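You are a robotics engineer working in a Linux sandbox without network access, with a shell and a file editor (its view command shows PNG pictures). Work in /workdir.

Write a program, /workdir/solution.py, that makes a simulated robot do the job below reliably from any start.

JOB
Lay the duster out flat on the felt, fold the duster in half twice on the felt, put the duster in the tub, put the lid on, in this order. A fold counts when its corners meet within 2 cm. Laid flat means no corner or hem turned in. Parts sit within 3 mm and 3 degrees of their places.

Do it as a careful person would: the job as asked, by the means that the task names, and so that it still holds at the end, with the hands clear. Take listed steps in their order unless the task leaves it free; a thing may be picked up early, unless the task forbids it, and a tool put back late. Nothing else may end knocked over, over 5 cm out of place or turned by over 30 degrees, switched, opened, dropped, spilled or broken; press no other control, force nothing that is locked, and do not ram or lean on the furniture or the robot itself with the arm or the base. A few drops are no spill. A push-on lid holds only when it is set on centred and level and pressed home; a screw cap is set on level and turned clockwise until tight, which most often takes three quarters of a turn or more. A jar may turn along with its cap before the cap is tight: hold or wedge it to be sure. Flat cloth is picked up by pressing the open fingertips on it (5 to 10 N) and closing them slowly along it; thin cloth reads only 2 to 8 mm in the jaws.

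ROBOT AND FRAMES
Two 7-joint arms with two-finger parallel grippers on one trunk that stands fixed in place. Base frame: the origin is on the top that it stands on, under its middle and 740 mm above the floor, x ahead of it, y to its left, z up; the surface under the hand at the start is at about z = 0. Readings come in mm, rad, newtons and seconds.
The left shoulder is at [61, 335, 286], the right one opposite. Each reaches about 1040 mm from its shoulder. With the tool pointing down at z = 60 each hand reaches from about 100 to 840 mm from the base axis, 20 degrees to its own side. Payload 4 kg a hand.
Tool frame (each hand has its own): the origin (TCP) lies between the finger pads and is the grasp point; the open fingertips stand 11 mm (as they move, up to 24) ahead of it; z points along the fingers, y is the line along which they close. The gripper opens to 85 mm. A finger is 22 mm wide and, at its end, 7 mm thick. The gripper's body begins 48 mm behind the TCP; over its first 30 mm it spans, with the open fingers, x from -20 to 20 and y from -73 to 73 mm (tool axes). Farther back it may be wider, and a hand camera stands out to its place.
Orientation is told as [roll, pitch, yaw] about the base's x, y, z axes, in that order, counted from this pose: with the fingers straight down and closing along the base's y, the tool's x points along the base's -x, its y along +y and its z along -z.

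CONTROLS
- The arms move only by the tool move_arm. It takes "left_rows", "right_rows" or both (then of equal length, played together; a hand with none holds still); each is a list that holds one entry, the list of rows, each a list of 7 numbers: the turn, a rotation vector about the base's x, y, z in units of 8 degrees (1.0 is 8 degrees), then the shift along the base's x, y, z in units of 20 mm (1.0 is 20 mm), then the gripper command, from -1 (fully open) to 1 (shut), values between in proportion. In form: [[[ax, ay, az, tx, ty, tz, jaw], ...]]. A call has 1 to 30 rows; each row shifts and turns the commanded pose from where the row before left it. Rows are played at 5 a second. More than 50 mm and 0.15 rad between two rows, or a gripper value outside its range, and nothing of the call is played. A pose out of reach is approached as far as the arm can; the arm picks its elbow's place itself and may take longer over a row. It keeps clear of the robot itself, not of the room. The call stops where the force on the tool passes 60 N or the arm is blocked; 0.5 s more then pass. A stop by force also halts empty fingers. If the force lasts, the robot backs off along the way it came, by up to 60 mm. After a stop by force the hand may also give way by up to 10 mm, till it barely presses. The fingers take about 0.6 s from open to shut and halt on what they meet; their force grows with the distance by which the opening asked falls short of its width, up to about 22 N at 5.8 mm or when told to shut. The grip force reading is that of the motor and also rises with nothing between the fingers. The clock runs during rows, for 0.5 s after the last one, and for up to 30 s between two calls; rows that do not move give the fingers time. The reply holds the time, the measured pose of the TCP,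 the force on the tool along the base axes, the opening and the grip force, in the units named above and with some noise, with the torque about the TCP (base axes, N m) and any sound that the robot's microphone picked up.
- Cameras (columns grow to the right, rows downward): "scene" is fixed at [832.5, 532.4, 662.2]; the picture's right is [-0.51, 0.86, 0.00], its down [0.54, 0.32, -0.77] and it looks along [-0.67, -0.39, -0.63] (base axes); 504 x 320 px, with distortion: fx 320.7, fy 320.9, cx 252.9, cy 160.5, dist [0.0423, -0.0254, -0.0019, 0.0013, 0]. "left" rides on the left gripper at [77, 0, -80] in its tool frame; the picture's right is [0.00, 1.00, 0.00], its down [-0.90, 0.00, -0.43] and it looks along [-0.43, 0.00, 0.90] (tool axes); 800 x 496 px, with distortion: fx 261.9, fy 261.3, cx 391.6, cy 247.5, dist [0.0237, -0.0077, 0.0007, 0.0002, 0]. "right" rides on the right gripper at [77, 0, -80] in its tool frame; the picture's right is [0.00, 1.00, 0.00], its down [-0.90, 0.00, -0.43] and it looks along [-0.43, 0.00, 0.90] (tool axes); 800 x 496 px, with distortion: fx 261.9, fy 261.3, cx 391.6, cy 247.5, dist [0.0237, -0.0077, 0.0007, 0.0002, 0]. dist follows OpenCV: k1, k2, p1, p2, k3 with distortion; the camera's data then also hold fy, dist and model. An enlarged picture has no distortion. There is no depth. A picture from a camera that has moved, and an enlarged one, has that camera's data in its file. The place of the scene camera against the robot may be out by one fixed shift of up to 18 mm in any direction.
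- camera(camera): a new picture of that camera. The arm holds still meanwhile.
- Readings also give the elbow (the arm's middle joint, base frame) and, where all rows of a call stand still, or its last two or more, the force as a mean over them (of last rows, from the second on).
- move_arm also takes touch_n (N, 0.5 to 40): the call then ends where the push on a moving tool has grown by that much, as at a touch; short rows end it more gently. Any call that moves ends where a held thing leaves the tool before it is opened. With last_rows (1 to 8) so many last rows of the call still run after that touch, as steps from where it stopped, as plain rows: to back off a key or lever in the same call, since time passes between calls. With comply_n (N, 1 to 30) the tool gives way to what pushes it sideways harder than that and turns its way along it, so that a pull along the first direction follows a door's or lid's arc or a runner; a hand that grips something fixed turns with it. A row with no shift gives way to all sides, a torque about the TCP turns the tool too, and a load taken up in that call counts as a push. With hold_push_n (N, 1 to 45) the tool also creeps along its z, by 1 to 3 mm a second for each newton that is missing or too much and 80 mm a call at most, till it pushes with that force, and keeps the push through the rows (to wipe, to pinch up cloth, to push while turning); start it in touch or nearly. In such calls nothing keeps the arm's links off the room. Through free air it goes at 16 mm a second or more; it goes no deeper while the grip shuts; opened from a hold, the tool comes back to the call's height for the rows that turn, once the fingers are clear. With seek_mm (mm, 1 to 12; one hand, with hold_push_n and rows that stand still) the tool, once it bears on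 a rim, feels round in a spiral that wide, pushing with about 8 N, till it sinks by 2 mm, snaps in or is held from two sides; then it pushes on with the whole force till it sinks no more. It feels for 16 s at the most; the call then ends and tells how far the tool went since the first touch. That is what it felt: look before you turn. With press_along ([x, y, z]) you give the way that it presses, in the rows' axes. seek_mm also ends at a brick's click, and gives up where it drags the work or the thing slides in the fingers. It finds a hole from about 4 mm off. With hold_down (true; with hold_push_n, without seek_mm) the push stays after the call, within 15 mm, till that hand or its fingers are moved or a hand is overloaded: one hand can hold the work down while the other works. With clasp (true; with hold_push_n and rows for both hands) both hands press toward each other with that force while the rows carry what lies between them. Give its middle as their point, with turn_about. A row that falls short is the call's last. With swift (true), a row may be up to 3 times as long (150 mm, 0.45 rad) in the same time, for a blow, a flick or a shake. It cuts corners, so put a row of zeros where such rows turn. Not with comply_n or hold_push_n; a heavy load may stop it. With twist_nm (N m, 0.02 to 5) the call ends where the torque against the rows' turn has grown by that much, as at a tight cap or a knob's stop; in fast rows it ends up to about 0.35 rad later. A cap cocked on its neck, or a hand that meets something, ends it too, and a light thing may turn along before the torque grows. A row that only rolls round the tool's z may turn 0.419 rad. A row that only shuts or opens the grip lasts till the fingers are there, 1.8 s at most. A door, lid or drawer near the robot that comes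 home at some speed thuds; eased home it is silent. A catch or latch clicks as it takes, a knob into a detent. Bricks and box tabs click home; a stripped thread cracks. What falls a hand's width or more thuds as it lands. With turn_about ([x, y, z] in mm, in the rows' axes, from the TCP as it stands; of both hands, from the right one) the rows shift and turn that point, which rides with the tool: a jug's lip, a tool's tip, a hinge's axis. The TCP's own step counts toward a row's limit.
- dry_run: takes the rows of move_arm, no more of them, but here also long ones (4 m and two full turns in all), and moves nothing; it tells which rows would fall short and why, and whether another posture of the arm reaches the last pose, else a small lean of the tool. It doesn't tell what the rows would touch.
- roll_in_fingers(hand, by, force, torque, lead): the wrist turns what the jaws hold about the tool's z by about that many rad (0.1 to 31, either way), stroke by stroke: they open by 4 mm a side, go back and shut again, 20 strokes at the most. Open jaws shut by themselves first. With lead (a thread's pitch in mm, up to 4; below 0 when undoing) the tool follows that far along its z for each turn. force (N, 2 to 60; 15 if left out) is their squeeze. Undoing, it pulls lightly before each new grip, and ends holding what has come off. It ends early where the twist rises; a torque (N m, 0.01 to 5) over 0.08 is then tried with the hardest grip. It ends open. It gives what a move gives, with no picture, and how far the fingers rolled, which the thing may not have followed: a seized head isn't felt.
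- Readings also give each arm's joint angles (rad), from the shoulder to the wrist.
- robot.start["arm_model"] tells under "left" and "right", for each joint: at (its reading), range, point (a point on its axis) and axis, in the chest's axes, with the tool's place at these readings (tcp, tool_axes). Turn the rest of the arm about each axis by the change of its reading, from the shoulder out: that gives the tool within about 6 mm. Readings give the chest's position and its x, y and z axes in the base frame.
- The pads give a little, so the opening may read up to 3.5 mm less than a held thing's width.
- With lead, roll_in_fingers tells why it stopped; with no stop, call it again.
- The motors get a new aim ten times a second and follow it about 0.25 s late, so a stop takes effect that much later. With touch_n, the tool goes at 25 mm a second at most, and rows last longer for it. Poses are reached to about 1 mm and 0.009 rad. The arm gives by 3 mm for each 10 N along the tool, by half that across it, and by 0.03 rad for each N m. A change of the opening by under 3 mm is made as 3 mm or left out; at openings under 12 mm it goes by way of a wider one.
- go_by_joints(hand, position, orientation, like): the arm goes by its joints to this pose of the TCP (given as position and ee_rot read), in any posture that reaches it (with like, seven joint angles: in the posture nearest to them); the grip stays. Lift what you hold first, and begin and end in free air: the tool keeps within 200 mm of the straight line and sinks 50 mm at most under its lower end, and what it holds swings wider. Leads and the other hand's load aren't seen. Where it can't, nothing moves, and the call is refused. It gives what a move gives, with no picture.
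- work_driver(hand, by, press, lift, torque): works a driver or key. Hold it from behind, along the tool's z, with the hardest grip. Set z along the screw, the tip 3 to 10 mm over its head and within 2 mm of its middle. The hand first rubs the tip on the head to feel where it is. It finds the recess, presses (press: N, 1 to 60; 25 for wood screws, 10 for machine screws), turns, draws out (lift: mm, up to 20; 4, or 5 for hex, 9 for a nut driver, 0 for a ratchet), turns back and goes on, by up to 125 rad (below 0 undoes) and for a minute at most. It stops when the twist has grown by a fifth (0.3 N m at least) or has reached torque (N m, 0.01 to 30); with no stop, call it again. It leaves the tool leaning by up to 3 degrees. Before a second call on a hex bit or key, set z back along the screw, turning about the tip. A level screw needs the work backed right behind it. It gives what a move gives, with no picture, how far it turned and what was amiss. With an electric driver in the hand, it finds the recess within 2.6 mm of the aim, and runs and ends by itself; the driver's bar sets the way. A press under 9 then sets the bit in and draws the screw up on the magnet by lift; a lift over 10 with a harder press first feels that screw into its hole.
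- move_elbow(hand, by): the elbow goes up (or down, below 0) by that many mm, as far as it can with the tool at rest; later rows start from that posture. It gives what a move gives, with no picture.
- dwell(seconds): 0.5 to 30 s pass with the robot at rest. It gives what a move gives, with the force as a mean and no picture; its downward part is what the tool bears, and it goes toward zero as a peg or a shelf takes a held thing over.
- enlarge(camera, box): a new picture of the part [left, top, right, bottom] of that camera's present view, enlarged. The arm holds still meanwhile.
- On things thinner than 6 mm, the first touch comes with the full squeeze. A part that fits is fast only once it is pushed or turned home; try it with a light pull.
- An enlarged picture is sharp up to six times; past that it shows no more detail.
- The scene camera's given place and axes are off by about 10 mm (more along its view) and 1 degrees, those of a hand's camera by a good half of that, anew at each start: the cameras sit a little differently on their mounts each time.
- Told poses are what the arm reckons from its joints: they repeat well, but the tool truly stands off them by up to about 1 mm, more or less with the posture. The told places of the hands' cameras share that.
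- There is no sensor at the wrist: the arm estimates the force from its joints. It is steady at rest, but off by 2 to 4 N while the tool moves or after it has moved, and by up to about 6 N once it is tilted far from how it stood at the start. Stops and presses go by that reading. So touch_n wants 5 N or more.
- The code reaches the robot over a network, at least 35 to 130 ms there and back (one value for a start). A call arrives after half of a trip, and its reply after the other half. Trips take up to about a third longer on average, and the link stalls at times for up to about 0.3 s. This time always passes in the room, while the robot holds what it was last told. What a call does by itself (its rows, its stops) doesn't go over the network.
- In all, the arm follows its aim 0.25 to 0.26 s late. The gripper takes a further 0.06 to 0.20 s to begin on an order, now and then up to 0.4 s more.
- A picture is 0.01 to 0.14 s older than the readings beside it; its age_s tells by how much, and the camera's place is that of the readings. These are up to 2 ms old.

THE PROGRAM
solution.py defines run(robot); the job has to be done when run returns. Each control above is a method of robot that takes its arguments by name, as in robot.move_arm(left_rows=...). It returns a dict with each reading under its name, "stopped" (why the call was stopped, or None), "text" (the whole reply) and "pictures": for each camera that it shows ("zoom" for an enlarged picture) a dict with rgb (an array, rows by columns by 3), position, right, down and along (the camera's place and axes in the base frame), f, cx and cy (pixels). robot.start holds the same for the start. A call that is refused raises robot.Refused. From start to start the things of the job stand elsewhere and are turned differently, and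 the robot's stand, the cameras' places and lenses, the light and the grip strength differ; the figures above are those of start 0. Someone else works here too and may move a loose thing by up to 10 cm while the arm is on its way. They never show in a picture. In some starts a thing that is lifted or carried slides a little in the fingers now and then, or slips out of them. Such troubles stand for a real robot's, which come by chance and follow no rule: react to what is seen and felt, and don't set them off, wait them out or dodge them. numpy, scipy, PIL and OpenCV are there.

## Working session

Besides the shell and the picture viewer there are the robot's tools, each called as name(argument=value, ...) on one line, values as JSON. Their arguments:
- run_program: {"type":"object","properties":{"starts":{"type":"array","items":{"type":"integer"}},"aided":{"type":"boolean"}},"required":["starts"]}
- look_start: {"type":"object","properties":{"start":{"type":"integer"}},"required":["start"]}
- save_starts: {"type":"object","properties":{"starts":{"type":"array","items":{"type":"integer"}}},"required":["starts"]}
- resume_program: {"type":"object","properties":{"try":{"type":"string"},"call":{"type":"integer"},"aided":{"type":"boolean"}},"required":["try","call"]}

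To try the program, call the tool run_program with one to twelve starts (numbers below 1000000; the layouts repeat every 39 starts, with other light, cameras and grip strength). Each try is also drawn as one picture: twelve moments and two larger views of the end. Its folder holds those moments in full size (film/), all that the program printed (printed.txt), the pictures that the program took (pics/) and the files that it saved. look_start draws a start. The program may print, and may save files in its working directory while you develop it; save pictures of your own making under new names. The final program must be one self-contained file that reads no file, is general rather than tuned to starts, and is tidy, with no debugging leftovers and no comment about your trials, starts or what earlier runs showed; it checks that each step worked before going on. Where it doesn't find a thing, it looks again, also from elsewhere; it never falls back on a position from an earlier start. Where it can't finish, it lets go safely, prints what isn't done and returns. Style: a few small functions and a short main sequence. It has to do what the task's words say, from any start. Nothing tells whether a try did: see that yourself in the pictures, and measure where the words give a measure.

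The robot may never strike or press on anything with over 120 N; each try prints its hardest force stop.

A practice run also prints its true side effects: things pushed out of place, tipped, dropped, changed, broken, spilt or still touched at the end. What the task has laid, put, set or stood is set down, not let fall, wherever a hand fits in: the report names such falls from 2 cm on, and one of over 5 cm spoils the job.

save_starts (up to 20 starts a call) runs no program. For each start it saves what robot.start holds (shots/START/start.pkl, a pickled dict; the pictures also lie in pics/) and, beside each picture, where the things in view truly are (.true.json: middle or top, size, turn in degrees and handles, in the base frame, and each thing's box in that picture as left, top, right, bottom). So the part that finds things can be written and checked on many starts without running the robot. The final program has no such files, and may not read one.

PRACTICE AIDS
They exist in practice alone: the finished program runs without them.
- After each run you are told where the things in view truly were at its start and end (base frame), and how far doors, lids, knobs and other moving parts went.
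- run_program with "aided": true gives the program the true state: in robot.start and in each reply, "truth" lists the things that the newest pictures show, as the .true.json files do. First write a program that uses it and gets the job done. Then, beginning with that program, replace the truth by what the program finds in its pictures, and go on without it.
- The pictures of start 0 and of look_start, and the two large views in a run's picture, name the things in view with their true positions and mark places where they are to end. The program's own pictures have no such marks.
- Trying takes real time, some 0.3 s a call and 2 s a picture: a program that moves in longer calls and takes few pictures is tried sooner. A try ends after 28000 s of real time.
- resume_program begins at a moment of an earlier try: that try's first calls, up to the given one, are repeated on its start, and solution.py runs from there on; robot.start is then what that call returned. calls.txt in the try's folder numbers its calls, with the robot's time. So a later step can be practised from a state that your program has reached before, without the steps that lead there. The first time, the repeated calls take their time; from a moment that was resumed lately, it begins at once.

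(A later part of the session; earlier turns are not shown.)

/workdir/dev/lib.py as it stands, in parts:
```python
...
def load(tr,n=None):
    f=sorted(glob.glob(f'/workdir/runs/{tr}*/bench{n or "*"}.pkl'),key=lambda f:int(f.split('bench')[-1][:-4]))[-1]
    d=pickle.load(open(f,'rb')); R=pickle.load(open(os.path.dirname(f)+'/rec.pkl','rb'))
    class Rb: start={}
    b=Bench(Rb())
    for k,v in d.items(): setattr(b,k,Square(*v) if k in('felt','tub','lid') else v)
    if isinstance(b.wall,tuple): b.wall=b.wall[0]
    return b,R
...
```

```bash
cd /workdir; cat src/e_cloth.py src/f_finish.py src/z_dev.py
```

```text
# ---------------------------------------------------------------- pinching and laying cloth

def middle_of(poses):
    return np.mean([pose.at for pose in poses.values()])


def stances(bench, poses):
    """(cost, poses) with the leans that the arms need; near the table a hand's two fingers stay level."""
    cost, leant = 0, {}
    for hand, pose in poses.items():
        way, inward = np.exp(1j * pose.yaw), middle_of(poses) - pose.at
        splay = way * along(inward, way) / (abs(inward) + 1) * max(0, 100 - abs(inward)) / 800
        strain, leant[hand] = bench.stance(hand, pose._replace(lean=splay), ANY_LEAN if pose.z > 40 else SIDE_LEAN * way)
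        cost += strain
    return cost + crowding(leant), leant


def touching(poses):
    """The poses shifted so that the lower edges of leaning fingertips touch where their middles were."""
    return {hand: pose._replace(at=pose.at + 9 * pose.lean / max(abs(pose.lean), 0.2)) for hand, pose in poses.items()}


def pinch_stances(bench, grips):
    """(cost, poses) for every way to share the grips out among the hands, the best first."""
    found = []
    for hands, sides in product(permutations(HANDS, len(grips)), product((1j, -1j), repeat=len(grips))):
        cost, poses = stances(bench, {hand: Pose(grip.at, 0, wound(hand, grip.at, np.angle(grip.inward * side)), 0j)
                                      for hand, grip, side in zip(hands, grips, sides)})
        found.append((cost, touching(poses)))
    return sorted(found, key=cost_of)


def clutter(bench, points, overhang=-20):
    """The cost of cloth lying at these points, off the felt or against other things."""
    gaps = [overhang - outside(bench.felt, points), outside(bench.tub, points) - 20, outside(bench.lid, points) - 12]
    gaps += [abs(points - post) - 66 for post in (MAST, *SHOULDER.values())]
    return sum((max(0, -gap.min()) / 11) ** 2 for gap in gaps)


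def rectangle(length, width):
    ring = np.exp(2j * np.pi * np.arange(48) / 48)
    ring /= np.maximum(abs(ring.real), abs(ring.imag))
    return (ring.real * length + 1j * ring.imag * width) / 2


def lay_plans(bench, held, ahead, lay, limit=OUT):
    """(cost, way, path) for hanging the cloth over a spot's far end (4 stops) and drawing it down; the best first."""
    middle, height, plans = middle_of(held), max(pose.z for pose in held.values()), []
    high = lay.length + 45
    for spot_cost, centre, way in lay.spots:
        end, turn = centre + way * lay.behind, np.angle(way / ahead)
        across = end - way * lay.run - middle
        stops = [(middle + across * share, turn * share, max(z * high, min(height, high)))
                 for share, z in ((0, 0.45), (0.3, 0.9), (0.65, 1), (1, 1))]
        stops += [(end + way * s, turn, z) for s, z in ((-lay.run, high - 35), (80 - lay.run, high - 70), (35 + high / 2 - lay.run, high / 2 - 20),
                                                        (high - lay.run - 15, 30), (10, 14), (0, 2))]
        base, worst, path = spot_cost + abs(turn) / 3 + abs(across) / 800, 0, []
        for at, angle, z in reversed(stops):
            if base + worst >= limit:
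                break
            cost, poses = stances(bench, {hand: Pose(at + (pose.at - middle) * np.exp(1j * angle), z, pose.yaw + angle, 0j)
                                          for hand, pose in held.items()})
            worst, path = max(worst, cost), [poses] + path
        if base + worst < limit:
            plans.append((base + worst, way, path))
            limit = min(limit, base + worst + 2)
    return sorted(plans, key=cost_of)


def best_move(bench, moves):
    """Of (cost, move)s the one that costs least with the arms' strain, its pinching poses and the path after them."""
    limit, best = 3 * OUT, None
    for doubt, move in sorted(moves, key=cost_of):
        for cost, poses in pinch_stances(bench, move.grips) if doubt < limit else ():
            if cost < OUT:
                for lay_cost, _, path in lay_plans(bench, poses, move.ahead, move.lay, min(OUT, 2 * (limit - doubt) - cost))[:1]:
                    limit, best = doubt + (cost + lay_cost) / 2, (move, poses, path)
    if not best:
        raise Hitch('the duster lies out of reach')
    return best


def pinch(bench, poses, width, force, creeps, then, ring=None):
    """Pinches the cloth, each hand creeping as given while it shuts; with a ring, only if the duster still lies so."""
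    arms = bench.arms
    arms.jaws.update({hand: width for hand in poses})
    bench.go({hand: backed_off(pose, 70) for hand, pose in poses.items()}, then)
    if ring is not None and not all(still_there(bench.picture(hand), ring, pose.at, 10) for hand, pose in poses.items()):
        raise Hitch('the duster has been moved')
    arms.follow([{hand: backed_off(pose, 22) for hand, pose in poses.items()}], 20)
    arms.feel([{hand: backed_off(pose, 1) for hand, pose in poses.items()}], 5, 8)
    arms.rub(creeps, 0, force, 6)
    bench.creeps = {hand: creep / np.exp(1j * poses[hand].yaw) for hand, creep in creeps.items()}
    if not all(map(arms.holds, poses)):
        wipe_off(bench, width + 6)
        raise Hitch('the pinch took nothing')


def hang(bench, hands, ahead, lay):
    """Carries the cloth to where it hangs ready to be laid; returns the way that it will be drawn and that path."""
    for _, way, path in lay_plans(bench, bench.arms.poses(hands), ahead, lay, 2 * OUT)[:6]:
        if bench.arms.can_follow(path):
            bench.arms.follow(path[:4])
            bench.duster = middle_of(path[-1]) - way * lay.behind
            return way, path[4:]
    raise Hitch('there is no way to lay the duster from this hold')


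def wipe_off(bench, width):
    """Lets go of a pinch on the table: the fingers press and wipe back the way they crept as they open."""
    arms = bench.arms
    held = arms.poses(bench.creeps)
    bench.last_held = [pose.at for pose in held.values()]
    arms.rub({hand: -1.47 * bench.creeps[hand] * np.exp(1j * pose.yaw) for hand, pose in held.items()}, width, 5, 3)
    arms.follow([raised(arms.poses(held), 70)], 25)


def set_down(bench):
    """After a hitch: lowers what is still held, on the felt if it can, lets go of it and lifts the hands."""
    arms = bench.arms
    held = arms.poses([hand for hand in HANDS if arms.holds(hand)])
    if held and max(pose.z for pose in held.values()) > 40:
        over_felt = {hand: pose._replace(at=pose.at + bench.middle - middle_of(held), z=60) for hand, pose in held.items()}
        try:
            bench.go(stances(bench, over_felt)[1])
        except Hitch:
            pass
        arms.feel([{hand: arms.pose(hand)._replace(z=10) for hand in held}], 20, 10)
        bench.duster = middle_of(arms.poses(held))
    for hand in HANDS:
        arms.set_jaws([hand], max(arms.jaws[hand], 45))
        if arms.pose(hand).z < 90:
            arms.play(arms.rows([{hand: arms.pose(hand)._replace(z=100)}], 25, 0.14))


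def felt_spots(bench, length, width, onward):
    """The best (cost, middle, way)s for cloth of this size on the felt; onward(middle, way) costs the next step."""
    spots, shape = [], rectangle(length, width)
    room = (FELT.side - width) / 2 - 12
    for way in bench.felt.axis * np.exp(2j * np.pi * np.arange(24) / 24):
        fits = sorted([(clutter(bench, middle + way * shape) + abs(middle - bench.middle) / 400, middle)
                       for middle in grid(bench.felt.at, room, room / 4, bench.felt.axis).ravel()], key=cost_of)
        spots += [(cost, middle, way) for cost, middle in fits if cost < fits[0][0] + 1]
    spots = sorted(spots, key=cost_of)
    spots = [spot for spot in spots if spot[0] < spots[0][0] + 4]
    spots = sorted([(cost + onward(middle, way), middle, way) for cost, middle, way in spots[::len(spots) // 150 + 1]], key=cost_of)
    kept = []
    for cost, middle, way in spots:
        if not any(abs(way - other) < 0.3 and abs(middle - near) < 45 for _, near, other in kept):
            kept.append((cost - spots[0][0], middle, way))
    return kept[:16]


# ---------------------------------------------------------------- spreading the duster

CORNER_WIDTH, ROUNDS = 38, 30


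def corner_grip(corner):
    return Grip(corner.at + corner.inward * np.clip(29 - corner.blunt, 18, 27), corner.inward)


def spreading_lays(bench):
    """How the duster can be laid on the felt: from one corner, and from a hem so that two hands reach another hem."""
    def regrip(middle, way):
        for extra, hem in ((0, -way), (1, 1j * way), (1, -1j * way)):
            outward = hem * unit(1 + np.array([1j, -1j]))
            yield extra + pinch_stances(bench, [Grip(middle + 178 * out, -out) for out in outward])[0][0] / 2

    def onward(middle, way):
        costs = regrip(middle, way)
        tail = next(costs)
        return tail if tail < 1.5 else min(tail, *costs)
    bench.middle = bench.felt.at
    hem = Lay(262, 307, 112, felt_spots(bench, DUSTER_SIDE, DUSTER_SIDE, onward))
    bench.middle = hem.spots[0][1]
    kite = np.r_[np.linspace(-230, 200, 12), 100j, -100j]
    drapes = [(clutter(bench, bench.middle + way * kite, 15) / 2, bench.middle, way)
              for way in bench.felt.axis * np.exp(2j * np.pi * np.arange(12) / 12)]
    return Lay(380, 425, 168, sorted(drapes, key=cost_of)), hem


def falseness(corner):
    """How little this looks like one of the duster's own corners, lying open."""
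    return min(abs(corner.angle - np.pi / 2) / 0.25 + max(0, corner.blunt - 3) / 3, 5)


def spreading_moves(ring, drape, hem, last_held):
    """(doubt, move)s: both ends of a straight side for two hands; a corner or any point of the outline for one."""
    corners, moves = corners_of(ring), []
    for a, b, stray in sides_of(ring, corners):
        length = abs(b.at - a.at)
        if 190 < length < 315:
            lesser, greater = sorted(map(falseness, (a, b)))
            doubt = lesser + greater / 2 + max(0, 290 - length) / 40 + stray / 12
            doubt += 2 * sum(abs(corner.at - at) < 75 for corner in (a, b) for at in last_held) * (len(last_held) - 1)
            moves.append((doubt, Move([corner_grip(a), corner_grip(b)], -1j * unit(b.at - a.at), hem)))
    for corner in corners:
        doubt = 7 + max(0, corner.angle - 1.7) / 0.3 + max(0, corner.blunt) / 8 - abs(corner.at - ring.mean()) / 150
        moves.append((doubt, Move([corner_grip(corner)], -corner.inward, drape)))
    for point, inward in zip(ring[::25], 1j * unit(np.roll(ring, -8) - np.roll(ring, 8))[::25]):
        moves.append((12, Move([Grip(point + 24 * inward, inward)], -inward, drape)))
    return moves


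def stretch(bench, sure):
    """Draws the hands apart until the cloth between them is taut: by a little where it is sure to be a whole hem."""
    arms = bench.arms

    def apart(by):
        held = arms.poses()
        return [{hand: pose._replace(at=pose.at + by / 2 * unit(pose.at - middle_of(held))) for hand, pose in held.items()}]

    def span():
        return abs(arms.pose('left').at - arms.pose('right').at)
    arms.follow(apart(np.clip(234 - span(), 5, 12) if sure else 4), 3)
    if not sure and arms.feel(apart(max(300 - span(), 10)), 2, 3.5):
        arms.follow(apart(-5))


def spread(bench, ring, moves):
    """One round of lifting the duster and laying it down again."""
    nearly_flat = area(ring) > 0.89 * DUSTER_SIDE ** 2
    move, poses, path = best_move(bench, moves)
    hands, creeps = list(poses), [grip.inward * (CORNER_WIDTH / 2 - 2) for grip in move.grips]
    pinch(bench, poses, CORNER_WIDTH, 6, dict(zip(hands, creeps)), path, ring if nearly_flat else None)
    way, path = hang(bench, hands, move.ahead, move.lay)
    if len(hands) == 2:
        stretch(bench, nearly_flat and abs(move.grips[0].at - move.grips[1].at) > 238)
        _, path = hang(bench, hands, way, move.lay)
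    bench.arms.follow(path, 25)
    wipe_off(bench, CORNER_WIDTH + 6)


def lies_flat(bench, ring):
    """Whether the duster lies open on the felt, with four pointed corners and straight hems."""
    quad = quad_of(ring)
    tips = [tip_toward(ring, unit(corner - ring.mean())) for corner in quad]
    return (area(ring) > 0.925 * DUSTER_SIDE ** 2 and outside(bench.felt, ring).max() < 0
            and all(reach > 194 and narrow < 28 and 26 < wide < 52 for reach, narrow, wide in tips)
            and all(stray < 13 for _, _, stray in sides_of(ring, corners_of(ring))))


def flatten(bench):
    """Lays the duster out until it lies flat; returns its outline."""
    drape, hem = spreading_lays(bench)
    best = stale = 0
    for _ in range(ROUNDS):
        try:
            ring = bench.outline()
            if lies_flat(bench, ring):
                return ring
            best, stale = (area(ring), 0) if area(ring) > best + 1000 else (best, stale + 1)
            moves = spreading_moves(ring, drape, hem, bench.last_held)
            if stale > 5:
                moves, best = [entry for entry in moves if entry[1].lay is drape], 0
            spread(bench, ring, [(doubt + bench.random.normal(0, 0.4), move) for doubt, move in moves])
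        except Hitch:
            set_down(bench)
    raise Hitch('the duster does not come to lie flat')


# ---------------------------------------------------------------- folding

HALF = DUSTER_SIDE / 2
PITCH = [0]
FOLD_PATH = ((-185, 165, 0), (-175, 135, 0), (-110, 100, 0.3), (-55, 55, 0.6), (-20, 25, 0.9), (0, 10, 1))  # ahead of the end, height, share of the pitch


def carried(held, to, turn, z, lean=0):
    """The hands' poses after they are taken to that middle, turned about it and leant, together."""
    spin = np.exp(1j * turn)
    return {hand: Pose(to + (pose.at - middle_of(held)) * spin, z, pose.yaw + turn, pose.lean * spin + lean) for hand, pose in held.items()}


def steady_stances(bench, stops, limit):
    """(cost, first poses) with one sideways lean for each hand that serves at all the stops."""
    cost, leans = 0, {}
    for hand in stops[0]:
        best = limit, 0
        for lean in SIDE_LEAN:
            worst = 40 * lean ** 2
            for pose in (stop[hand] for stop in stops):
                if worst < best[0]:
                    worst = max(worst, 40 * lean ** 2 + bench.strain(hand, pose._replace(lean=pose.lean + lean * np.exp(1j * pose.yaw))))
            best = min(best, (worst, lean), key=cost_of)
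        cost, leans[hand] = cost + best[0], best[1]
        if cost >= limit:
            return np.inf, None
    leant = [{hand: pose._replace(lean=pose.lean + leans[hand] * np.exp(1j * pose.yaw)) for hand, pose in stop.items()} for stop in stops]
    cost += max(map(crowding, leant))
    return (cost, leant[0]) if cost < limit else (np.inf, None)


def holds_of(grips):
    """Every way to share two grips out among the hands; near each other, they lean apart."""
    apart = grips[1].at - grips[0].at
    splays = np.array([1, -1]) * unit(apart) * max(0, 170 - abs(apart)) / 600
    for hands, sides in product(permutations(HANDS), product((1j, -1j), repeat=2)):
        yield {hand: Pose(grip.at, 0, wound(hand, grip.at, np.angle(grip.inward * side)), splay)
               for hand, grip, side, splay in zip(hands, grips, sides, splays)}


def fold_cost(bench, held, ahead, middle, way, limit):
    """(cost, pinching poses) for a fold by this hold that ends with its middle there, facing that way."""
    end, turn = middle + way * 62, np.angle(way / ahead)
    stops = [held] + [carried(held, end + way * s, turn, z, -way * share * PITCH[0]) for s, z, share in (FOLD_PATH[-1], FOLD_PATH[0])]
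    cost, poses = steady_stances(bench, stops, limit)
    return cost + abs(turn) / 2 + abs(end - 90 * way - middle_of(held)) / 400, poses


def fold_plans(bench, creases, spots, want=None):
    """(cost, pinching poses, path, way)s for the folds along these creases, the best first."""
    plans, limit = [], OUT
    holds = [(held, grips[0].inward * side) for grips in creases for held in holds_of(grips) for side in (1, -1)
             if steady_stances(bench, [held], OUT)[0] < OUT and (want is None or along(grips[0].inward * side, want) > 0.7)]
    for (spot_cost, middle, way), (held, ahead) in product(spots, holds):
        if spot_cost < limit and along(way, ahead) > -0.1:
            cost, poses = fold_cost(bench, held, ahead, middle, way, limit - spot_cost)
            if spot_cost + cost < limit:
                plans.append((spot_cost + cost, poses, ahead, middle, way))
                limit = min(limit, spot_cost + cost + 1.5)
    return sorted(plans, key=cost_of)


def fold_path(held, ahead, middle, way):
    end, turn = middle + way * 62, np.angle(way / ahead)
    start, above = middle_of(held), end + way * FOLD_PATH[0][0]
    rise = [carried(held, start + (above - start) * share, turn * share, z) for share, z in ((0, 100), (0, 165), (0.5, 165))]
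    return rise + [carried(held, end + way * s, turn, z, -way * share * PITCH[0]) for s, z, share in FOLD_PATH]


def spots_for(bench, length, width, onward):
    """(cost, middle, way)s for cloth of this size on the felt; onward(middle, way) costs the next step."""
    spots, shape = [], rectangle(length + 20, width + 10)
    for way in bench.felt.axis * np.exp(2j * np.pi * np.arange(12) / 12):
        for middle in grid(bench.felt.at, 105, 52.5, bench.felt.axis).ravel():
            cost = clutter(bench, middle + way * shape, -10)
            if cost < 3:
                spots.append((cost + onward(middle, way), middle, way))
    return sorted(spots, key=cost_of)


def second_fold_cost(bench, middle, way):
    best = OUT
    for held in holds_of([Grip(middle + side * 56 * way, 1j * way) for side in (1, -1)]):
        for ahead, shift in product((1j * way, -1j * way), (0, -60)):
            best = min(best, fold_cost(bench, held, ahead, middle + shift * ahead, ahead, best)[0])
    return best


def crease_grips(quad, a=18, b=18):
    """Grips at both ends of the line that halves the first side square; the fingers close across it."""
    way, start = 1j * unit(quad[1] - quad[0]), quad[:2].mean()
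    depth = along(quad[2:].mean() - start, way)
    return [Grip(start + a * way, 1j * way), Grip(start + (depth - b) * way, 1j * way)]


def middle_grips(quad):
    start, end = quad[:2].mean(), quad[2:].mean()
    way = unit(end - start)
    return [Grip(start + 18 * way, 1j * way), Grip(end - 18 * way, 1j * way)]


# ---- dev tail
import time, pickle, sys, traceback
T0=time.time(); REC=[]
def log(*a,out=False):
    t=f"[{time.time()-T0:.0f}] "+' '.join(str(x).replace("np.float64","").replace("np.complex128","") for x in a)
    open('log.txt','a').write(t+'\n')
    if out: print(t)
def fmt(p): return f'({p.at.real:.0f},{p.at.imag:.0f},{p.z:.0f} y{np.degrees(p.yaw):.0f} l{np.degrees(abs(p.lean)):.0f})'
def fmts(P): return ' '.join(h[0]+fmt(p) for h,p in P.items())
class Spy:
    def __init__(s,r): s.r=r; s.start=r.start; s.Refused=r.Refused; s.truth={}; s.n=0; s.t=0
    def __getattr__(s,name):
        f=getattr(s.r,name)
        def g(**k):
            s.n+=1
            try: r=f(**k)
            except s.Refused as e: log(s.n,'REFUSED',name,e); raise
            s.t=r.get('t',s.t)
            if name in('camera','enlarge'): s.truth.update({t['name']:t for t in r.get('truth',[])})
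            if name=='dry_run':
                for key in r:
                    if 'fall short' in key: log(s.n,'dry',key[:5],r[key].split("(",1)[-1][:60])
            elif r.get('stopped'): log(s.n,'touch' if 'as much as' in r['stopped'] else 'STOP',r['stopped'][11:30 if 'as much as' in r['stopped'] else 100])
            if name=='move_elbow': log(s.n,'elbow',k['hand'],r[k['hand']+'_elbow'])
            return r
        return g
def sq(q): return None if not q else f'({q.at.real:.1f},{q.at.imag:.1f} {np.degrees(np.angle(q.axis)):.1f} {q.side:.1f})'
def save(): pickle.dump(REC,open('rec.pkl','wb'))
_bm=best_move
def best_move(bench,moves):
    t=time.time(); r=_bm(bench,moves); d=[c for c,m in moves if m is r[0]][0]
    log(f'  move doubt {d:.1f}',fmts(r[1]),'->',fmts(r[2][-1]),f'{time.time()-t:.1f}s'); REC[-1]['grips']=[g.at for g in r[0].grips]; save(); return r
_st=stretch
def stretch(bench,sure):
    a=bench.arms; s0=abs(a.pose('left').at-a.pose('right').at); _st(bench,sure); r=abs(a.pose("left").at-a.pose("right").at); log(f"  stretch {int(sure)} {s0:.0f}->{r:.0f}",a.state['left_opening'],a.state['right_opening']); return r
_pi=pinch
def pinch(bench,*a,**k):
    r=_pi(bench,*a,**k); A=bench.arms; log('  pinched n',bench.robot.n,[(h[0],A.state[h+'_opening'],round(A.pose(h).z,1),A.state[h+'_contact_force'][2]) for h in HANDS if A.jaws[h]==0]); return r
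_ld=Bench.look_down
def look_down(s,*a,**k): s.lastview=_ld(s,*a,**k); return s.lastview
Bench.look_down=look_down
_ol=Bench.outline
def outline(b):
    ring=_ol(b); spy=b.robot
    d=spy.truth.get('duster',{}); cs=corners_of(ring); v=b.lastview
    P=grid(ring.mean(),260,1.0,b.felt.axis)[::-1]
    REC.append(dict(ring=ring,truth=d,img=v.read(v.rgb,P,2).astype(np.uint8),P0=P[0,0],ax=b.felt.axis,n=spy.n)); save()
    pickle.dump({k:v for k,v in vars(b).items() if k in('wall','mounts','duster','last_held','middle')} | {k:tuple(getattr(b,k)) for k in ('felt','tub','lid')},open(f'bench{spy.n}.pkl','wb'))
    log(f'#{len(REC)} n{spy.n} t{spy.t:.0f} area {area(ring)/297**2:.3f} open',d.get('lies_open'),[(round(np.degrees(c.angle)),round(c.blunt)) for c in cs] if len(cs)<6 else len(cs))
    return ring
Bench.outline=outline
def run(robot):
    spy=Spy(robot); b=Bench(spy)
    try: test(spy,b)
    except Exception as e:
        log('EXC',repr(e),[(f.name,f.lineno) for f in traceback.extract_tb(e.__traceback__)][1:],out=True)
    log('end t',spy.t,'calls',spy.n,[round(area(r['ring'])/297**2,2) for r in REC],out=True)
```

```bash
cd /workdir; cat dev/v.sh dev/build.sh dev/common.py dev/e11.py; cat dev/lg.sh; ls dev runs | tr '\n' ' '
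```

```text
#!/bin/bash
# v.sh TRY N harness 'params'
cd /workdir; (cat dev/$3; echo "$4") > /tmp/x.py; dev/res.sh $1 $2 /tmp/x.py; rm -f view/m.png
#!/bin/bash
cd /workdir/src; cat a_head.py b_vision.py c_motion.py d_bench.py $(ls e_*.py f_*.py 2>/dev/null) z_dev.py $1 > /workdir/solution.py; python -c "exec(open('/workdir/solution.py').read())"
def meet(spy):
    d=spy.truth.get('duster')
    if d: C=np.array(d['own_corners']); return [round(np.linalg.norm(C[i]-C[j])) for i,j in ((0,1),(1,2),(2,3),(3,0),(0,2),(1,3))]
_sd=set_down
def set_down(b): log('HITCH',sys.exc_info()[1]); _sd(b)
K=[0]
def snap(b,tag,at,size=330,z=20):
    p=b.robot.start.get('pictures',{}).get('scene') or SCENE.get('p') or SCENE.setdefault('p',b.robot.camera(camera='scene')['pictures']['scene'])
    d=xyz(at,z)-p['position']; r=d@p['along']; u=p['cx']+p['f']*(d@p['right'])/r; v=p['cy']+p['f']*(d@p['down'])/r; h=p['f']*size/r/2
    im=b.robot.enlarge(camera='scene',box=[int(max(0,u-h)),int(max(0,v-h*.66)),int(min(504,u+h)),int(min(320,v+h*.66))])['pictures']['zoom']['rgb']
    K[0]+=1; cv2.imwrite(f'x{K[0]:02d}_{tag}.png',np.asarray(im)[...,::-1])
SCENE={}
def rel(b,way,tag):
    """true corners in the frame of the way, from the hands' middle"""
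    d=b.robot.truth.get('duster'); C=np.array(d['own_corners']); P=(C[:,0]+1j*C[:,1]); m=P.mean(); Q=(P-m)/way
    log(tag,'along',np.round(Q.real).astype(int).tolist(),'across',np.round(Q.imag).astype(int).tolist(),'z',C[:,2].astype(int).tolist(),'max',max(meet(b.robot)),out=True)
def tc(b): return np.array(b.robot.truth['duster']['own_corners'])
def own(b,hand,tag,box=(330,215,450,325)):
    im=b.robot.enlarge(camera=hand,box=list(box))['pictures']['zoom']['rgb']; K[0]+=1
    im=np.clip(255*(np.asarray(im)/255.)**0.6,0,255).astype(np.uint8); cv2.imwrite(f'x{K[0]:02d}_{tag}.png',im[...,::-1])
def fold_x(b,ring,creases,spots,PR,tag):
    A=b.arms; O=PR.get('O',22-28j); PITCH[0]=PR['pitch']
    plans=fold_plans(b,creases,spots,PR.get('want'))
    cost,P,ahead,middle,way=plans[0]
    P={h:p._replace(at=p.at-ahead*PR['bias']) for h,p in touching(P).items()}
    path=fold_path(P,ahead,middle,way)
    log(tag,round(cost,1),fmts(P),'->',fmts(path[-1]),out=True)
    C=tc(b)@[1,1j,0]; top=along(C-middle_of(P),ahead)<0
    def st(t,way,pic=None):
        if pic and tag=='B': snap(b,tag+t,*pic)
        else: b.robot.camera(camera='scene')
        C=tc(b); Z=C@[1,1j,0]; Q=(Z-Z.mean())/way
        if t in('taut','before') or tag=='A' and t!='free': return
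        log(tag,t,' '.join(f"{'T' if top[i] else 'B'}{NAME[i]}({Q[i].real:.0f},{Q[i].imag:.0f},z{C[i,2]:.0f})" for i in sorted(range(4),key=lambda i:(not top[i],NAME[i]))),'meet',meet(b.robot)[:4],max(meet(b.robot)),[A.state[h+'_opening'] for h in HANDS],out=True)
    st('before',ahead)
    for k,ws in enumerate(PR['w']):
        if k: A.set_jaws(HANDS,14); A.follow([{h:backed_off(p,12) for h,p in P.items()}],10)
        A.jaws.update(zip(P,ws))
        if k: A.play({h:[[0]*6+[1-2*A.jaws[h]/OPEN]]*2 for h in P})
        else: b.go({h:backed_off(p,70) for h,p in P.items()},path); A.follow([{h:backed_off(p,22) for h,p in P.items()}],20)
        A.feel([{h:backed_off(p,1) for h,p in P.items()}],5,8)
        A.rub({h:0 for h in P},0,PR['F'],6); st('pinched',ahead)
        if k<len(PR['w'])-1: own(b,list(P)[0],'first',(310,200,470,320))
    own(b,list(P)[0],'p',(310,200,470,320))
    path=fold_path({h:p._replace(at=A.pose(h).at) for h,p in P.items()},ahead,middle,way)
    A.follow(path[:4],25); st('hang',way,(middle_of(A.poses())+O,400,110)); own(b,list(P)[0],'h',(310,200,470,320))
    A.follow(path[4:],20); st('taut',way)
    A.set_jaws(HANDS,18); A.follow([raised(A.poses(),70)],25); b.duster=middle; ring=b.outline(); st('free',way,(ring.mean()+O,300,10))
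    for i in range(4): NAME[i]='o' if top[i] else 'i'
    return way,ring
NAME=['']*4
def hem_first(q,way): return np.roll(q,2) if along(q[:2].mean()-q.mean(),way)>0 else q
def test(spy,b):
    restore(spy,b,0,0); ring=b.outline()
    quad=quad_of(ring)
    if P1: way,ring=fold_x(b,ring,[middle_grips(quad),middle_grips(np.roll(quad,1))],spots_for(b,HALF,DUSTER_SIDE,lambda m,w:second_fold_cost(b,m,w)),P1,'A')
    else: way=WAY; NAME[:]=NM
    way,ring=fold_x(b,ring,[crease_grips(hem_first(quad_of(ring),way),*P2['ins'])],spots_for(b,HALF,HALF,lambda m,w:abs(np.angle((b.tub.at-m)/w))/4),P2,'B')
#!/bin/bash
# lg.sh RUN starts...
r=$1; shift; for s in "$@"; do echo == $s; grep -a -E '#|pinched|stretch|HITCH|STOP|FOLD|EXC' /workdir/runs/${r}_start$s/log.txt | cut -d' ' -f2- | tr -d "()'" | sed 's/ open .*//; s/ area//; s/ t[0-9]* / /; s/pinched n//; s/, [0-9.-]*, [0-9.-]*\([],]\)/\1/g; s/the //g; s/force on tool passed its limit at//; s/readings are.*//; s/stretch/st/; s/did not get there.*//' | tr '\n' ' ' | sed 's/#/\n#/g' | tr -s ' '| cut -c1-190; done
dev: __pycache__ build.sh col.py common.py crn.py e1.py e10.py e11.py e12.py e13.py e14.py e15.py e2.py e3.py e4.py e5.py e6.py e7.py e8.py e9.py lg.sh lib.py mast.py mock.py mont.py r1.py r2.py r3.py rec.py rect.py res.sh resume.py sheet.py t1.py t2.py t3.py t4.py v.sh x.py  runs: 003_start2 004_start2 005_start2 006_start2 007_start2 008_start2 009_start2 010_start2 011_start2 012_start2 013_start2 014_start2 015_start2 016_start2 017_start2 018_start2 019_start2 020_start2 021_start0 021_start1 021_start2 021_start32 021_start4 021_start7 021_start8 021_start9 022_start0 022_start1 022_start32 022_start4 022_start8 022_start9 023_start0 023_start2 023_start3 023_start5 023_start8 023_start9 024_start0 024_start2 024_start3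 024_start5 024_start8 024_start9 025_start0 025_start10 025_start11 025_start2 025_start3 025_start9 026_start10 027_start2 028_start2 029_start2 030_start2 031_start2 032_start2 033_start2 034_start2 035_start2 036_start2 037_start2 038_start2 039_start2 040_start2 041_start2 042_start2 043_start2 044_start2 045_start2 046_start2 047_start9 048_start2 049_start2 050_start2 051_start2 052_start2 053_start2 054_start9 055_start9 056_start9 
```

```bash
cd /workdir; cat dev/e14.py dev/e7.py dev/lib.py dev/mont.py; ls runs/048_start2 runs/056*; tail -30 runs/048_start2/log.txt
```

```text
def turn_plans(b,quads,PR):
    W=PR['w']; plans=[]
    for q in quads:
        e=unit(q[1]-q[0]); inward=1j*e; d=PR['out']+W/2
        grips=[Grip(q[0]+PR['side']*e+d*inward,inward),Grip(q[1]-PR['side']*e+d*inward,inward)]
        f=unit(q[2]-q[3]); reach=PR['out']+W-2-PR['over']
        ends=[q[3]+PR['side']*f-reach*1j*f,q[2]-PR['side']*f-reach*1j*f]
        for held in holds_of(grips):
            last={h:p._replace(at=at,yaw=p.yaw+np.angle(f/e)) for (h,p),at in zip(held.items(),ends)}
            cost,P=steady_stances(b,[held,last],OUT)
            if P: plans.append((cost,touching(P),touching({h:p._replace(lean=P[h].lean) for h,p in last.items()}),inward))
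    return sorted(plans,key=cost_of)
def fold_t(b,ring,quads,PR,tag):
    A=b.arms; O=PR.get("O",0); W=PR['w']
    cost,P,E,way=turn_plans(b,quads,PR)[0]
    log(tag,round(cost,1),fmts(P),'->',fmts(E),out=True)
    C0=tc(b)@[1,1j,0]; top=along(C0-C0.mean(),way)<0; B0=C0[~top].mean(); mid=B0-way*74
    def st(t,pic=None):
        if pic: snap(b,tag+t,*pic)
        else: b.robot.camera(camera='scene')
        C=tc(b); Z=C@[1,1j,0]; Q=(Z-B0)/way
        log(tag,t,' '.join(f"{'T' if top[i] else 'B'}{NAME[i]}({Q[i].real:.0f},{Q[i].imag:.0f},z{C[i,2]:.0f})" for i in sorted(range(4),key=lambda i:(not top[i],NAME[i]))),'meet',meet(b.robot)[:4],max(meet(b.robot)),[A.state[h+'_opening'] for h in HANDS],out=True)
    st('before')
    pinch(b,P,W,{h:way*(W/2-2) for h in P},[E]); st('pinched')
    H=A.poses()
    path=[{h:between(H[h],E[h],sh)._replace(z=z) for h in P} for sh,z in PR['arc']]
    A.follow(path[:len(path)//2+1],18); st('over',(middle_of(A.poses())+O,350,40))
    A.follow(path[len(path)//2+1:],18); st('down',(mid+O,300,10))
    A.set_jaws(HANDS,PR['open']); A.follow([raised(A.poses(),45)],15); st('free',(mid+O,300,10))
    for k,(back,wide,F) in enumerate(PR['wipes']):
        A.set_jaws(HANDS,12); Q={h:p._replace(at=p.at-way*back) for h,p in E.items()}
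        A.follow([raised(Q,45),raised(Q,20)],20); A.feel([raised(Q,0)],5,6)
        A.rub({h:way*(wide-12)/2 for h in P},wide,F,3); A.follow([raised(A.poses(),45)],15); st(f'wiped{k}',(mid+O,300,10))
    b.duster=mid; ring=b.outline()
    for i in range(4): NAME[i]='o' if top[i] else 'i'
    return way,ring
NAME=['']*4
def test(spy,b):
    restore(spy,b,0,0); ring=b.outline()
    quad=quad_of(ring)
    if P1:
        way,ring=fold_t(b,ring,[np.roll(quad,k) for k in range(4)],P1,'A'); quad=quad_of(ring)
    else: NAME[:]=NM
    if P2: way,ring=fold_t(b,ring,[np.roll(quad,k) for k in (1,3)],P2,'B')
ARC=((0.02,25),(0.2,70),(0.5,92),(0.8,70),(0.96,28),(1,9))
def press_stances(b,points,way):
    found=[]
    for hands,turns in product(permutations(HANDS),product(QUARTERS,repeat=2)):
        found.append(stances(b,{h:Pose(p,0,wound(h,p,np.angle(way*t)),0j) for h,p,t in zip(hands,points,turns)}))
    return sorted(found,key=cost_of)
def test(spy,b):
    restore(spy,b,0,0); ring=b.outline(); A=b.arms; c=ring.mean(); O=22-28j
    log(meet(spy),out=True); snap(b,'start',c+O,450,0)
    for k in range(4):
        C=tc(b)@[1,1j,0]; a,bb=np.roll(C,-k)[:2]; way=unit(bb-a)
        pts=[p+unit(c-p)*26 for p in (a,bb)]
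        cost,P=press_stances(b,pts,way)[0]; log(k,round(cost,1),fmts(P),out=True)
        if cost>OUT: continue
        A.jaws.update(left=0,right=0); b.go({h:backed_off(p,60) for h,p in P.items()})
        A.follow([{h:backed_off(p,16) for h,p in P.items()}],20); A.feel([{h:backed_off(p,0) for h,p in P.items()}],5,6)
        m=middle_of(P); rows={h:[[0,0,0,(s*unit(p.at-m)).real/20,(s*unit(p.at-m)).imag/20,0,1] for s in [0.1,-0.1]*2+[1.5]*8+[0,0]] for h,p in P.items()}
        A.play(rows,hold_push_n=F); snap(b,f'p{k}',c+O,450,0); log(' pulled',meet(spy),A.state['left_contact_force'],out=True)
        A.follow([raised(A.poses(),60)],25); spy.camera(camera='scene'); log(' free',meet(spy),spy.truth['duster']['lies_open'],out=True)
    ring=b.outline(); snap(b,'end',c+O,450,0)
import pickle,json,time,glob,os,sys
exec(''.join(open(f).read() for f in sorted(glob.glob('/workdir/src/[a-f]_*.py'))))
def loadpic(f):
    p=json.load(open(f[:-4]+'.json')); p['rgb']=cv2.imread(f)[...,::-1].copy(); return p
def sq(q): return None if not q else f'({q.at.real:.1f},{q.at.imag:.1f} {np.degrees(np.angle(q.axis)):.1f} {q.side:.1f})'
def load(tr,n=None):
    f=sorted(glob.glob(f'/workdir/runs/{tr}*/bench{n or "*"}.pkl'),key=lambda f:int(f.split('bench')[-1][:-4]))[-1]
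    d=pickle.load(open(f,'rb')); R=pickle.load(open(os.path.dirname(f)+'/rec.pkl','rb'))
    class Rb: start={}
    b=Bench(Rb())
    for k,v in d.items(): setattr(b,k,Square(*v) if k in('felt','tub','lid') else v)
    if isinstance(b.wall,tuple): b.wall=b.wall[0]
    return b,R
def fmt(p): return f'({p.at.real:.0f},{p.at.imag:.0f},{p.z:.0f} y{np.degrees(p.yaw):.0f} l{np.degrees(abs(p.lean)):.0f})'
def fmts(P): return ' '.join(h[0]+fmt(p) for h,p in P.items())
import sys,glob,cv2,numpy as np
d=sys.argv[1]; pat=sys.argv[2] if len(sys.argv)>2 else 'x*.png'; cols=int(sys.argv[3]) if len(sys.argv)>3 else 3
import os
if not os.path.isdir(d): d=sorted(glob.glob(f'/workdir/runs/{d}*'))[-1]
fs=sorted(glob.glob(d+'/'+pat)); W=int(sys.argv[4]) if len(sys.argv)>4 else 520; H=int(W*0.68); ims=[]
for f in fs:
    im=cv2.imread(f); k=min(W/im.shape[1],H/im.shape[0]); im=cv2.resize(im,None,fx=k,fy=k,interpolation=cv2.INTER_AREA)
    o=np.zeros((H,W,3),np.uint8); o[:im.shape[0],:im.shape[1]]=im[:H,:W]; cv2.putText(o,os.path.basename(f)[:-4],(3,H-5),0,0.4,(0,255,255),1); ims.append(o)
while len(ims)%cols: ims.append(np.zeros((H,W,3),np.uint8))
cv2.imwrite('/workdir/view/m.png',np.vstack([np.hstack(ims[i:i+cols]) for i in range(0,len(ims),cols)]))
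runs/048_start2:
bench21.pkl
bench4.pkl
calls.txt
film
film.png
log.txt
pics
printed.txt
rec.pkl
solution.py
x01_Ahang.png
x02_Ataut.png
x03_Afree.png
x04_Bhang.png
x05_Btaut.png

runs/056_start9:
bench22.pkl
bench4.pkl
bench42.pkl
calls.txt
film
film.png
log.txt
pics
printed.txt
rec.pkl
solution.py
x01_p.png
x02_h.png
x03_p.png
x04_Bhang.png
x05_h.png
x06_Bfree.png
[5] #1 n4 t264 area 0.977 open 0.98 [(92, 5), (89, 2), (84, 4), (103, 0)]
[17] A 1.2 r(331,179,0 y-133 l0) l(508,366,0 y-133 l0) -> r(370,265,10 y-165 l0) l(618,333,10 y-165 l0)
[26] A before T(-146,148,z1) T(-145,-144,z1) B(147,143,z3) B(144,-147,z1) meet [293, 289, 289, 291] 413 [85.1, 0.0]
[52]   pinched n 10 [('l', 2.4, (1.4), 5.9), ('r', 2.0, (1.5), 6.2)]
[53] A pinched T(-128,150,z1) T(-129,-144,z1) B(130,143,z3) B(127,-149,z1) meet [258, 293, 256, 294] 393 [2.4, 2.0]
[68] A hang T(0,145,z28) T(-9,-142,z34) B(4,144,z31) B(5,-148,z28) meet [5, 292, 16, 287] 293 [2.4, 2.0]
[80] A taut T(-1,146,z3) T(-3,-144,z3) B(5,145,z1) B(-1,-147,z4) meet [6, 292, 3, 291] 293 [2.4, 2.0]
[90] #2 n21 t313 area 0.498 open 0.51 [(93, 5), (92, 2), (88, 1), (83, 1)]
[90] A free T(-1,146,z3) T(-3,-144,z3) B(5,145,z1) B(-1,-147,z3) meet [6, 292, 3, 291] 293 [85.1, 18.0]
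[91] B 0.5 r(523,186,0 y-255 l0) l(494,293,0 y-75 l0) -> r(548,164,10 y-255 l0) l(519,272,10 y-75 l0)
[92] B before Ti(-145,4,z1) To(-146,-2,z3) Bi(147,-0,z3) Bo(144,-2,z3) meet [6, 292, 3, 291] 293 [85.1, 18.0]
[137]   pinched n 28 [('l', 3.5, (1.6), 6.1), ('r', 2.0, (1.9), 5.8)]
[139] B pinched Ti(-136,6,z1) To(-130,-4,z1) Bi(138,2,z4) Bo(128,-4,z2) meet [11, 273, 11, 258] 273 [3.5, 2.0]
[157] B hang Ti(5,32,z1) To(-16,-29,z30) Bi(17,25,z1) Bo(-5,-27,z27) meet [71, 15, 62, 12] 71 [3.5, 2.0]
[175] B taut Ti(-26,31,z1) To(3,-25,z1) Bi(11,23,z1) Bo(11,-29,z1) meet [63, 38, 52, 9] 71 [4.0, 2.0]
[182] EXC Hitch('the left hand did not get there: None') [('test', 1122), ('fold_x', 1112), ('follow', 411)]
[182] end t 346.0 calls 35 [(0.98), (0.5)]
```

```bash
cd /workdir; cat dev/e15.py; for r in 049 050 051 052 053; do echo "== $r"; tail -2 runs/${r}_start2/solution.py | cut -c1-220; grep -a -v '^\[[0-9]*\] #' runs/${r}_start2/printed.txt | cut -c1-170 | head -12; done; python - <<'E'
import pickle
R=pickle.load(open('runs/048_start2/rec.pkl','rb')); print(R[-1]['truth'])
E
```

```text
def rubx(A,h,opening,force,settle,step):
    count=int(abs(A.jaws[h]-opening)//step)+1
    widths=np.r_[[A.jaws[h]]*settle,np.linspace(A.jaws[h],opening,count+1)[1:],[opening]*2]
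    A.jaws[h]=opening; A.play({h:[[0,0,0,0.006*(-1)**k,0,0,1-2*w/OPEN] for k,w in enumerate(widths)]},hold_push_n=force)
def test(spy,b):
    restore(spy,b,0,0); ring=b.outline(); A=b.arms; h='left'
    for k,(pos,W,F,step,side,lean) in enumerate(VAR):
        spy.camera(camera='scene'); C=tc(b)@[1,1j,0]; m=C.mean(); way=unit(C[2]+C[3]-C[0]-C[1]); w=-1j*way; w=w if along(ring.mean()-m,w)>0 else -w
        def spans():
            spy.camera(camera='scene'); Z=along(tc(b)@[1,1j,0],way); return np.array([Z[3]-Z[0],Z[2]-Z[1]])
        s0=spans()
        p=Pose(m+w*side+pos*way,0,wound(h,m,np.angle(w)),lean*w); A.jaws[h]=W; b.go({h:backed_off(p,50)})
        A.follow([{h:backed_off(p,22)}],20); A.feel([{h:backed_off(p,1)}],5,8); t=spy.t
        rubx(A,h,0,F,6,step); s1=spans(); o=A.state[h+'_opening']; f=A.state[h+'_contact_force'][2]; z=A.pose(h).z; t=spy.t-t
        A.follow([{h:p._replace(z=40)}],10); o2=A.state[h+'_opening']
        A.follow([{h:p._replace(z=8)}],10); A.feel([{h:backed_off(p,1)}],5,8); rubx(A,h,W+10,F,3,step); A.follow([{h:p._replace(z=40)}],20)
        log((pos,W,F,step,side,lean),'from',np.round(s0),'uptake',np.round(s0-s1),'open',o,o2,'f',f,'z',round(z,1),'t',round(t,1),out=True)
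== 049
        log((pos,W,F,step,side,lean),'from',np.round(s0),'uptake',np.round(s0-s1),'open',o,o2,'f',f,'z',round(z,1),'t',round(t,1),out=True)
VAR=[(0,52,10,4.5,18,0),(-62,52,6,4.5,18,0),(62,52,6,13,18,0),(-99,52,10,13,18,0),(99,52,15,4.5,18,0),(25,52,10,4.5,22,0.13)]
[105] (0, 52, 10, 4.5, 18, 0) from [291. 292.] uptake [46. 42.] open 8.4 4.0 f 9.8 z 3.1 t 4.9
[157] (-62, 52, 6, 4.5, 18, 0) from [274. 277.] uptake [35. 29.] open 10.8 10.8 f 4.7 z 2.3 t 4.9
[199] (62, 52, 6, 13, 18, 0) from [260. 275.] uptake [24. 22.] open 10.3 3.3 f 6.0 z 2.4 t 5.0
[234] (-99, 52, 10, 13, 18, 0) from [248. 203.] uptake [-7. 14.] open 4.8 4.8 f 9.7 z 2.0 t 4.9
[273] EXC Hitch('the left hand did not get there: stopped in row 3 (left hand): the held thing left the tool; the commanded pose is now the measured one') [('test', 1108)
[273] end t 427.0 calls 69 [(0.5)]
== 050
    way,ring=fold_x(b,ring,[crease_grips(hem_first(quad_of(ring),way))],spots_for(b,HALF,HALF,lambda m,w:abs(np.angle((b.tub.at-m)/w))/4),P2,'B')
P1=None; WAY=np.exp(1j*np.radians(105)); NM=list('oiio'); P2=dict(w=48,F=10,bias=0,pitch=0)
[5] B 0.3 r(521,190,0 y-255 l6) l(495,289,0 y-75 l6) -> r(547,169,10 y-255 l6) l(520,267,10 y-75 l6)
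[6] B before Ti(-145,4,z1) To(-146,-2,z3) Bi(147,-1,z3) Bo(144,-2,z3) meet [6, 292, 3, 291] 293 [85.1, 18.0]
[41] B pinched Ti(-130,3,z1) To(-126,-2,z3) Bi(133,2,z4) Bo(123,-2,z2) meet [7, 263, 10, 250] 263 [7.3, 4.8]
[54] B hang Ti(-13,76,z1) To(-29,-51,z31) Bi(47,19,z1) Bo(-4,-44,z25) meet [132, 83, 85, 27] 132 [2.0, 2.0]
[66] B taut Ti(-41,91,z11) To(10,-57,z1) Bi(12,19,z3) Bo(19,-53,z1) meet [158, 91, 72, 10] 158 [2.0, 2.0]
[75] B free Ti(-42,92,z10) To(10,-57,z1) Bi(13,19,z3) Bo(19,-53,z1) meet [158, 91, 72, 11] 158 [85.1, 18.0]
[75] end t 349.1 calls 22 [(0.5), (0.29)]
== 051
    way,ring=fold_x(b,ring,[crease_grips(hem_first(quad_of(ring),way))],spots_for(b,HALF,HALF,lambda m,w:abs(np.angle((b.tub.at-m)/w))/4),P2,'B')
P1=None; WAY=np.exp(1j*np.radians(105)); NM=list('oiio'); P2=dict(w=76,F=10,bias=0,pitch=0)
[5] B 0.3 r(522,190,0 y-255 l6) l(495,289,0 y-75 l6) -> r(547,169,10 y-255 l6) l(520,267,10 y-75 l6)
[6] B before Ti(-145,4,z1) To(-146,-2,z3) Bi(147,-0,z3) Bo(144,-2,z3) meet [6, 292, 3, 291] 293 [85.1, 18.0]
[49] B pinched Ti(-114,-1,z1) To(-115,-6,z2) Bi(117,4,z2) Bo(113,3,z2) meet [5, 231, 4, 228] 232 [4.8, 4.4]
[66] B hang Ti(-8,-7,z47) To(-6,-19,z47) Bi(7,16,z31) Bo(8,10,z43) meet [12, 32, 14, 32] 40 [3.5, 3.3]
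[84] B taut Ti(-1,-10,z1) To(2,-21,z2) Bi(-10,20,z1) Bo(9,11,z1) meet [12, 31, 21, 33] 43 [3.5, 3.3]
[101] B free Ti(-2,-10,z1) To(1,-21,z2) Bi(-10,21,z1) Bo(11,10,z1) meet [11, 31, 24, 32] 43 [85.1, 18.0]
[101] end t 351.1 calls 22 [(0.5), (0.25)]
== 052
    way,ring=fold_x(b,ring,[crease_grips(hem_first(quad_of(ring),way),*P2['ins'])],spots_for(b,HALF,HALF,lambda m,w:abs(np.angle((b.tub.at-m)/w))/4),P2,'B')
P1=None; WAY=np.exp(1j*np.radians(105)); NM=list('oiio'); P2=dict(w=(68,46),ins=(12,6),F=10,bias=0,pitch=0)
[6] B 0.3 r(523,183,0 y-255 l4) l(492,302,0 y-75 l4) -> r(550,159,10 y-255 l4) l(517,277,10 y-75 l4)
[8] B before Ti(-145,4,z1) To(-146,-2,z3) Bi(147,-0,z3) Bo(144,-2,z3) meet [6, 292, 3, 291] 293 [85.1, 18.0]
[53] B pinched Ti(-115,5,z1) To(-112,-0,z3) Bi(116,-2,z3) Bo(110,-2,z3) meet [6, 231, 6, 222] 231 [4.0, 2.9]
[77] B hang Ti(-13,-1,z45) To(-15,-11,z47) Bi(18,19,z12) Bo(10,-7,z45) meet [10, 49, 43, 25] 56 [3.5, 2.9]
[98] B taut Ti(6,-4,z1) To(5,-10,z2) Bi(-26,19,z1) Bo(15,-5,z2) meet [5, 40, 48, 11] 48 [4.0, 2.9]
[107] B free Ti(6,-5,z1) To(6,-10,z3) Bi(-26,19,z1) Bo(14,-5,z2) meet [5, 40, 47, 10] 47 [85.1, 18.0]
[107] end t 355.0 calls 26 [(0.5), (0.27)]
== 053
    way,ring=fold_x(b,ring,[crease_grips(hem_first(quad_of(ring),way),*P2['ins'])],spots_for(b,HALF,HALF,lambda m,w:abs(np.angle((b.tub.at-m)/w))/4),P2,'B')
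P1=None; WAY=np.exp(1j*np.radians(105)); NM=list('oiio'); P2=dict(w=((30,30),(44,24)),ins=(14,6),F=10,bias=0,pitch=0)
[5] B 0.3 r(523,185,0 y-255 l4) l(492,302,0 y-75 l4) -> r(549,160,10 y-255 l4) l(517,276,10 y-75 l4)
[6] B before Ti(-145,4,z1) To(-146,-2,z3) Bi(147,-0,z3) Bo(144,-2,z3) meet [6, 292, 3, 291] 293 [85.1, 18.0]
[40] B pinched Ti(-134,3,z1) To(-132,-2,z4) Bi(136,0,z4) Bo(131,-1,z3) meet [6, 270, 6, 263] 270 [4.8, 2.4]
[81] B pinched Ti(-126,3,z1) To(-123,-2,z4) Bi(130,2,z4) Bo(119,-2,z1) meet [6, 255, 12, 241] 255 [2.9, 6.4]
[101] B hang Ti(-12,-4,z37) To(-11,-13,z41) Bi(14,13,z8) Bo(9,3,z28) meet [10, 42, 23, 29] 49 [2.9, 2.9]
[123] B taut Ti(6,-3,z2) To(8,-9,z2) Bi(-22,15,z6) Bo(8,-3,z1) meet [6, 33, 35, 6] 38 [2.9, 2.9]
[135] B free Ti(6,-3,z2) To(8,-9,z3) Bi(-21,15,z7) Bo(7,-3,z1) meet [6, 33, 34, 7] 39 [85.1, 18.0]
[135] end t 366.7 calls 31 [(0.5), (0.26)]
{'name': 'duster', 'centre': [510.0, 239.0, 3.0], 'corners': [[670.0, 212.0, 3.0], [632.0, 349.0, 9.0], [348.0, 275.0, 12.0], [387.0, 135.0, 3.0]], 'top_z': 18.0, 'own_corners': [[387.0, 135.0, 3.0], [387.0, 141.0, 1.0], [670.0, 212.0, 3.0], [668.0, 210.0, 3.0]], 'lies_open': 0.51}
```

```bash
cd /workdir; for r in runs/03[0-9]* runs/04[0-7]*; do if grep -q 'def fold_t(' $r/solution.py; then echo "== $r"; tail -2 $r/solution.py | cut -c1-320; grep -a -v '^\[[0-9]*\] #' $r/printed.txt | cut -c1-170 | head -12; ls $r/x*; fi; done; cat dev/res.sh dev/resume.py
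```

```text
== runs/047_start9
ARC=((0.02,25),(0.2,70),(0.5,92),(0.8,70),(0.96,28),(1,9))
P1=dict(w=46,out=-4,side=16,over=0,arc=ARC,open=22,wipes=((20,85,5),)); P2=P1
[358] A 0.0 r(346,-113,0 y-133 l0) l(525,76,0 y-133 l0) -> r(174,50,0 y-134 l0) l(345,229,0 y-134 l0)
[359] A before T(-287,-143,z4) T(-285,141,z1) B(0,-143,z2) B(-0,143,z1) meet [287, 287, 285, 284] 405 [84.8, 44.0]
[374] A pinched T(-252,-144,z7) T(-252,136,z0) B(0,-143,z2) B(-1,144,z1) meet [252, 287, 251, 280] 382 [7.2, 10.8]
[382] A over T(-73,-134,z71) T(-76,136,z64) B(-1,-143,z2) B(2,145,z1) meet [100, 289, 101, 270] 298 [2.0, 10.8]
[387] A down T(-33,-132,z14) T(-35,135,z6) B(4,-143,z4) B(5,145,z1) meet [39, 288, 41, 267] 288 [2.0, 10.8]
[393] A free T(-14,-135,z19) T(-23,123,z27) B(2,-145,z5) B(5,145,z1) meet [23, 290, 44, 259] 290 [22.0, 22.0]
[410] A wiped0 T(40,-139,z15) T(31,139,z21) B(46,-144,z5) B(29,147,z1) meet [13, 291, 22, 278] 291 [85.2, 85.2]
[415] B 74.1 r(134,82,0 y-222 l0) l(221,4,0 y-222 l0) -> r(287,255,0 y-218 l0) l(377,184,0 y-218 l0)
[415] B before Ti(-288,-6,z1) To(-280,-4,z21) Bi(3,3,z5) Bo(-3,-3,z15) meet [13, 291, 22, 278] 291 [85.2, 85.2]
[434] EXC Hitch('the left hand did not get there: stopped in row 3 (right hand): the force on the tool passed its limit at 72 N (the readings are from after the stop) (ha
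[434] end t 327.8 calls 40 [(0.95), (0.49)]
runs/047_start9/x01_Aover.png
runs/047_start9/x02_Adown.png
runs/047_start9/x03_Afree.png
runs/047_start9/x04_Awiped0.png
#!/bin/bash
# res.sh TRY N file : build a program that resumes with the bench saved at call N
cd /workdir; python -c "print('SAVED=',open('runs/$1/bench$2.pkl','rb').read())" > /tmp/res_tail.py; cat dev/resume.py dev/common.py $3 >> /tmp/res_tail.py; dev/build.sh /tmp/res_tail.py
def restore(spy,b,tr,n):
    """bench as saved at an earlier look"""
    d=pickle.loads(SAVED)
    for k,v in d.items(): setattr(b,k,Square(*v) if k in('felt','tub','lid') else v)
    if isinstance(b.wall,tuple): b.wall=b.wall[0]
    b.arms.state=spy.dwell(seconds=0.5)
    for h in HANDS: b.arms.jaws[h]=round(b.arms.state[h+'_opening']) if b.arms.state[h+'_opening']>12 else 0
```

```bash
cd /workdir; python dev/mont.py 047 'x*.png' 2 640; grep -a -c . runs/047_start9/log.txt; sed -n 1,200p runs/047_start9/calls.txt | tail -45 | cut -c1-110 | head -12
```

```text
18
129 254.9 s move_arm
130 256.1 s move_arm
131 256.2 s dry_run
132 259.4 s move_arm
133 259.5 s enlarge
134 260.6 s dwell
135 260.8 s dry_run
136 262.4 s move_arm
137 262.4 s enlarge
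138 262.9 s camera
139 263.0 s dry_run
140 269.5 s move_arm
```

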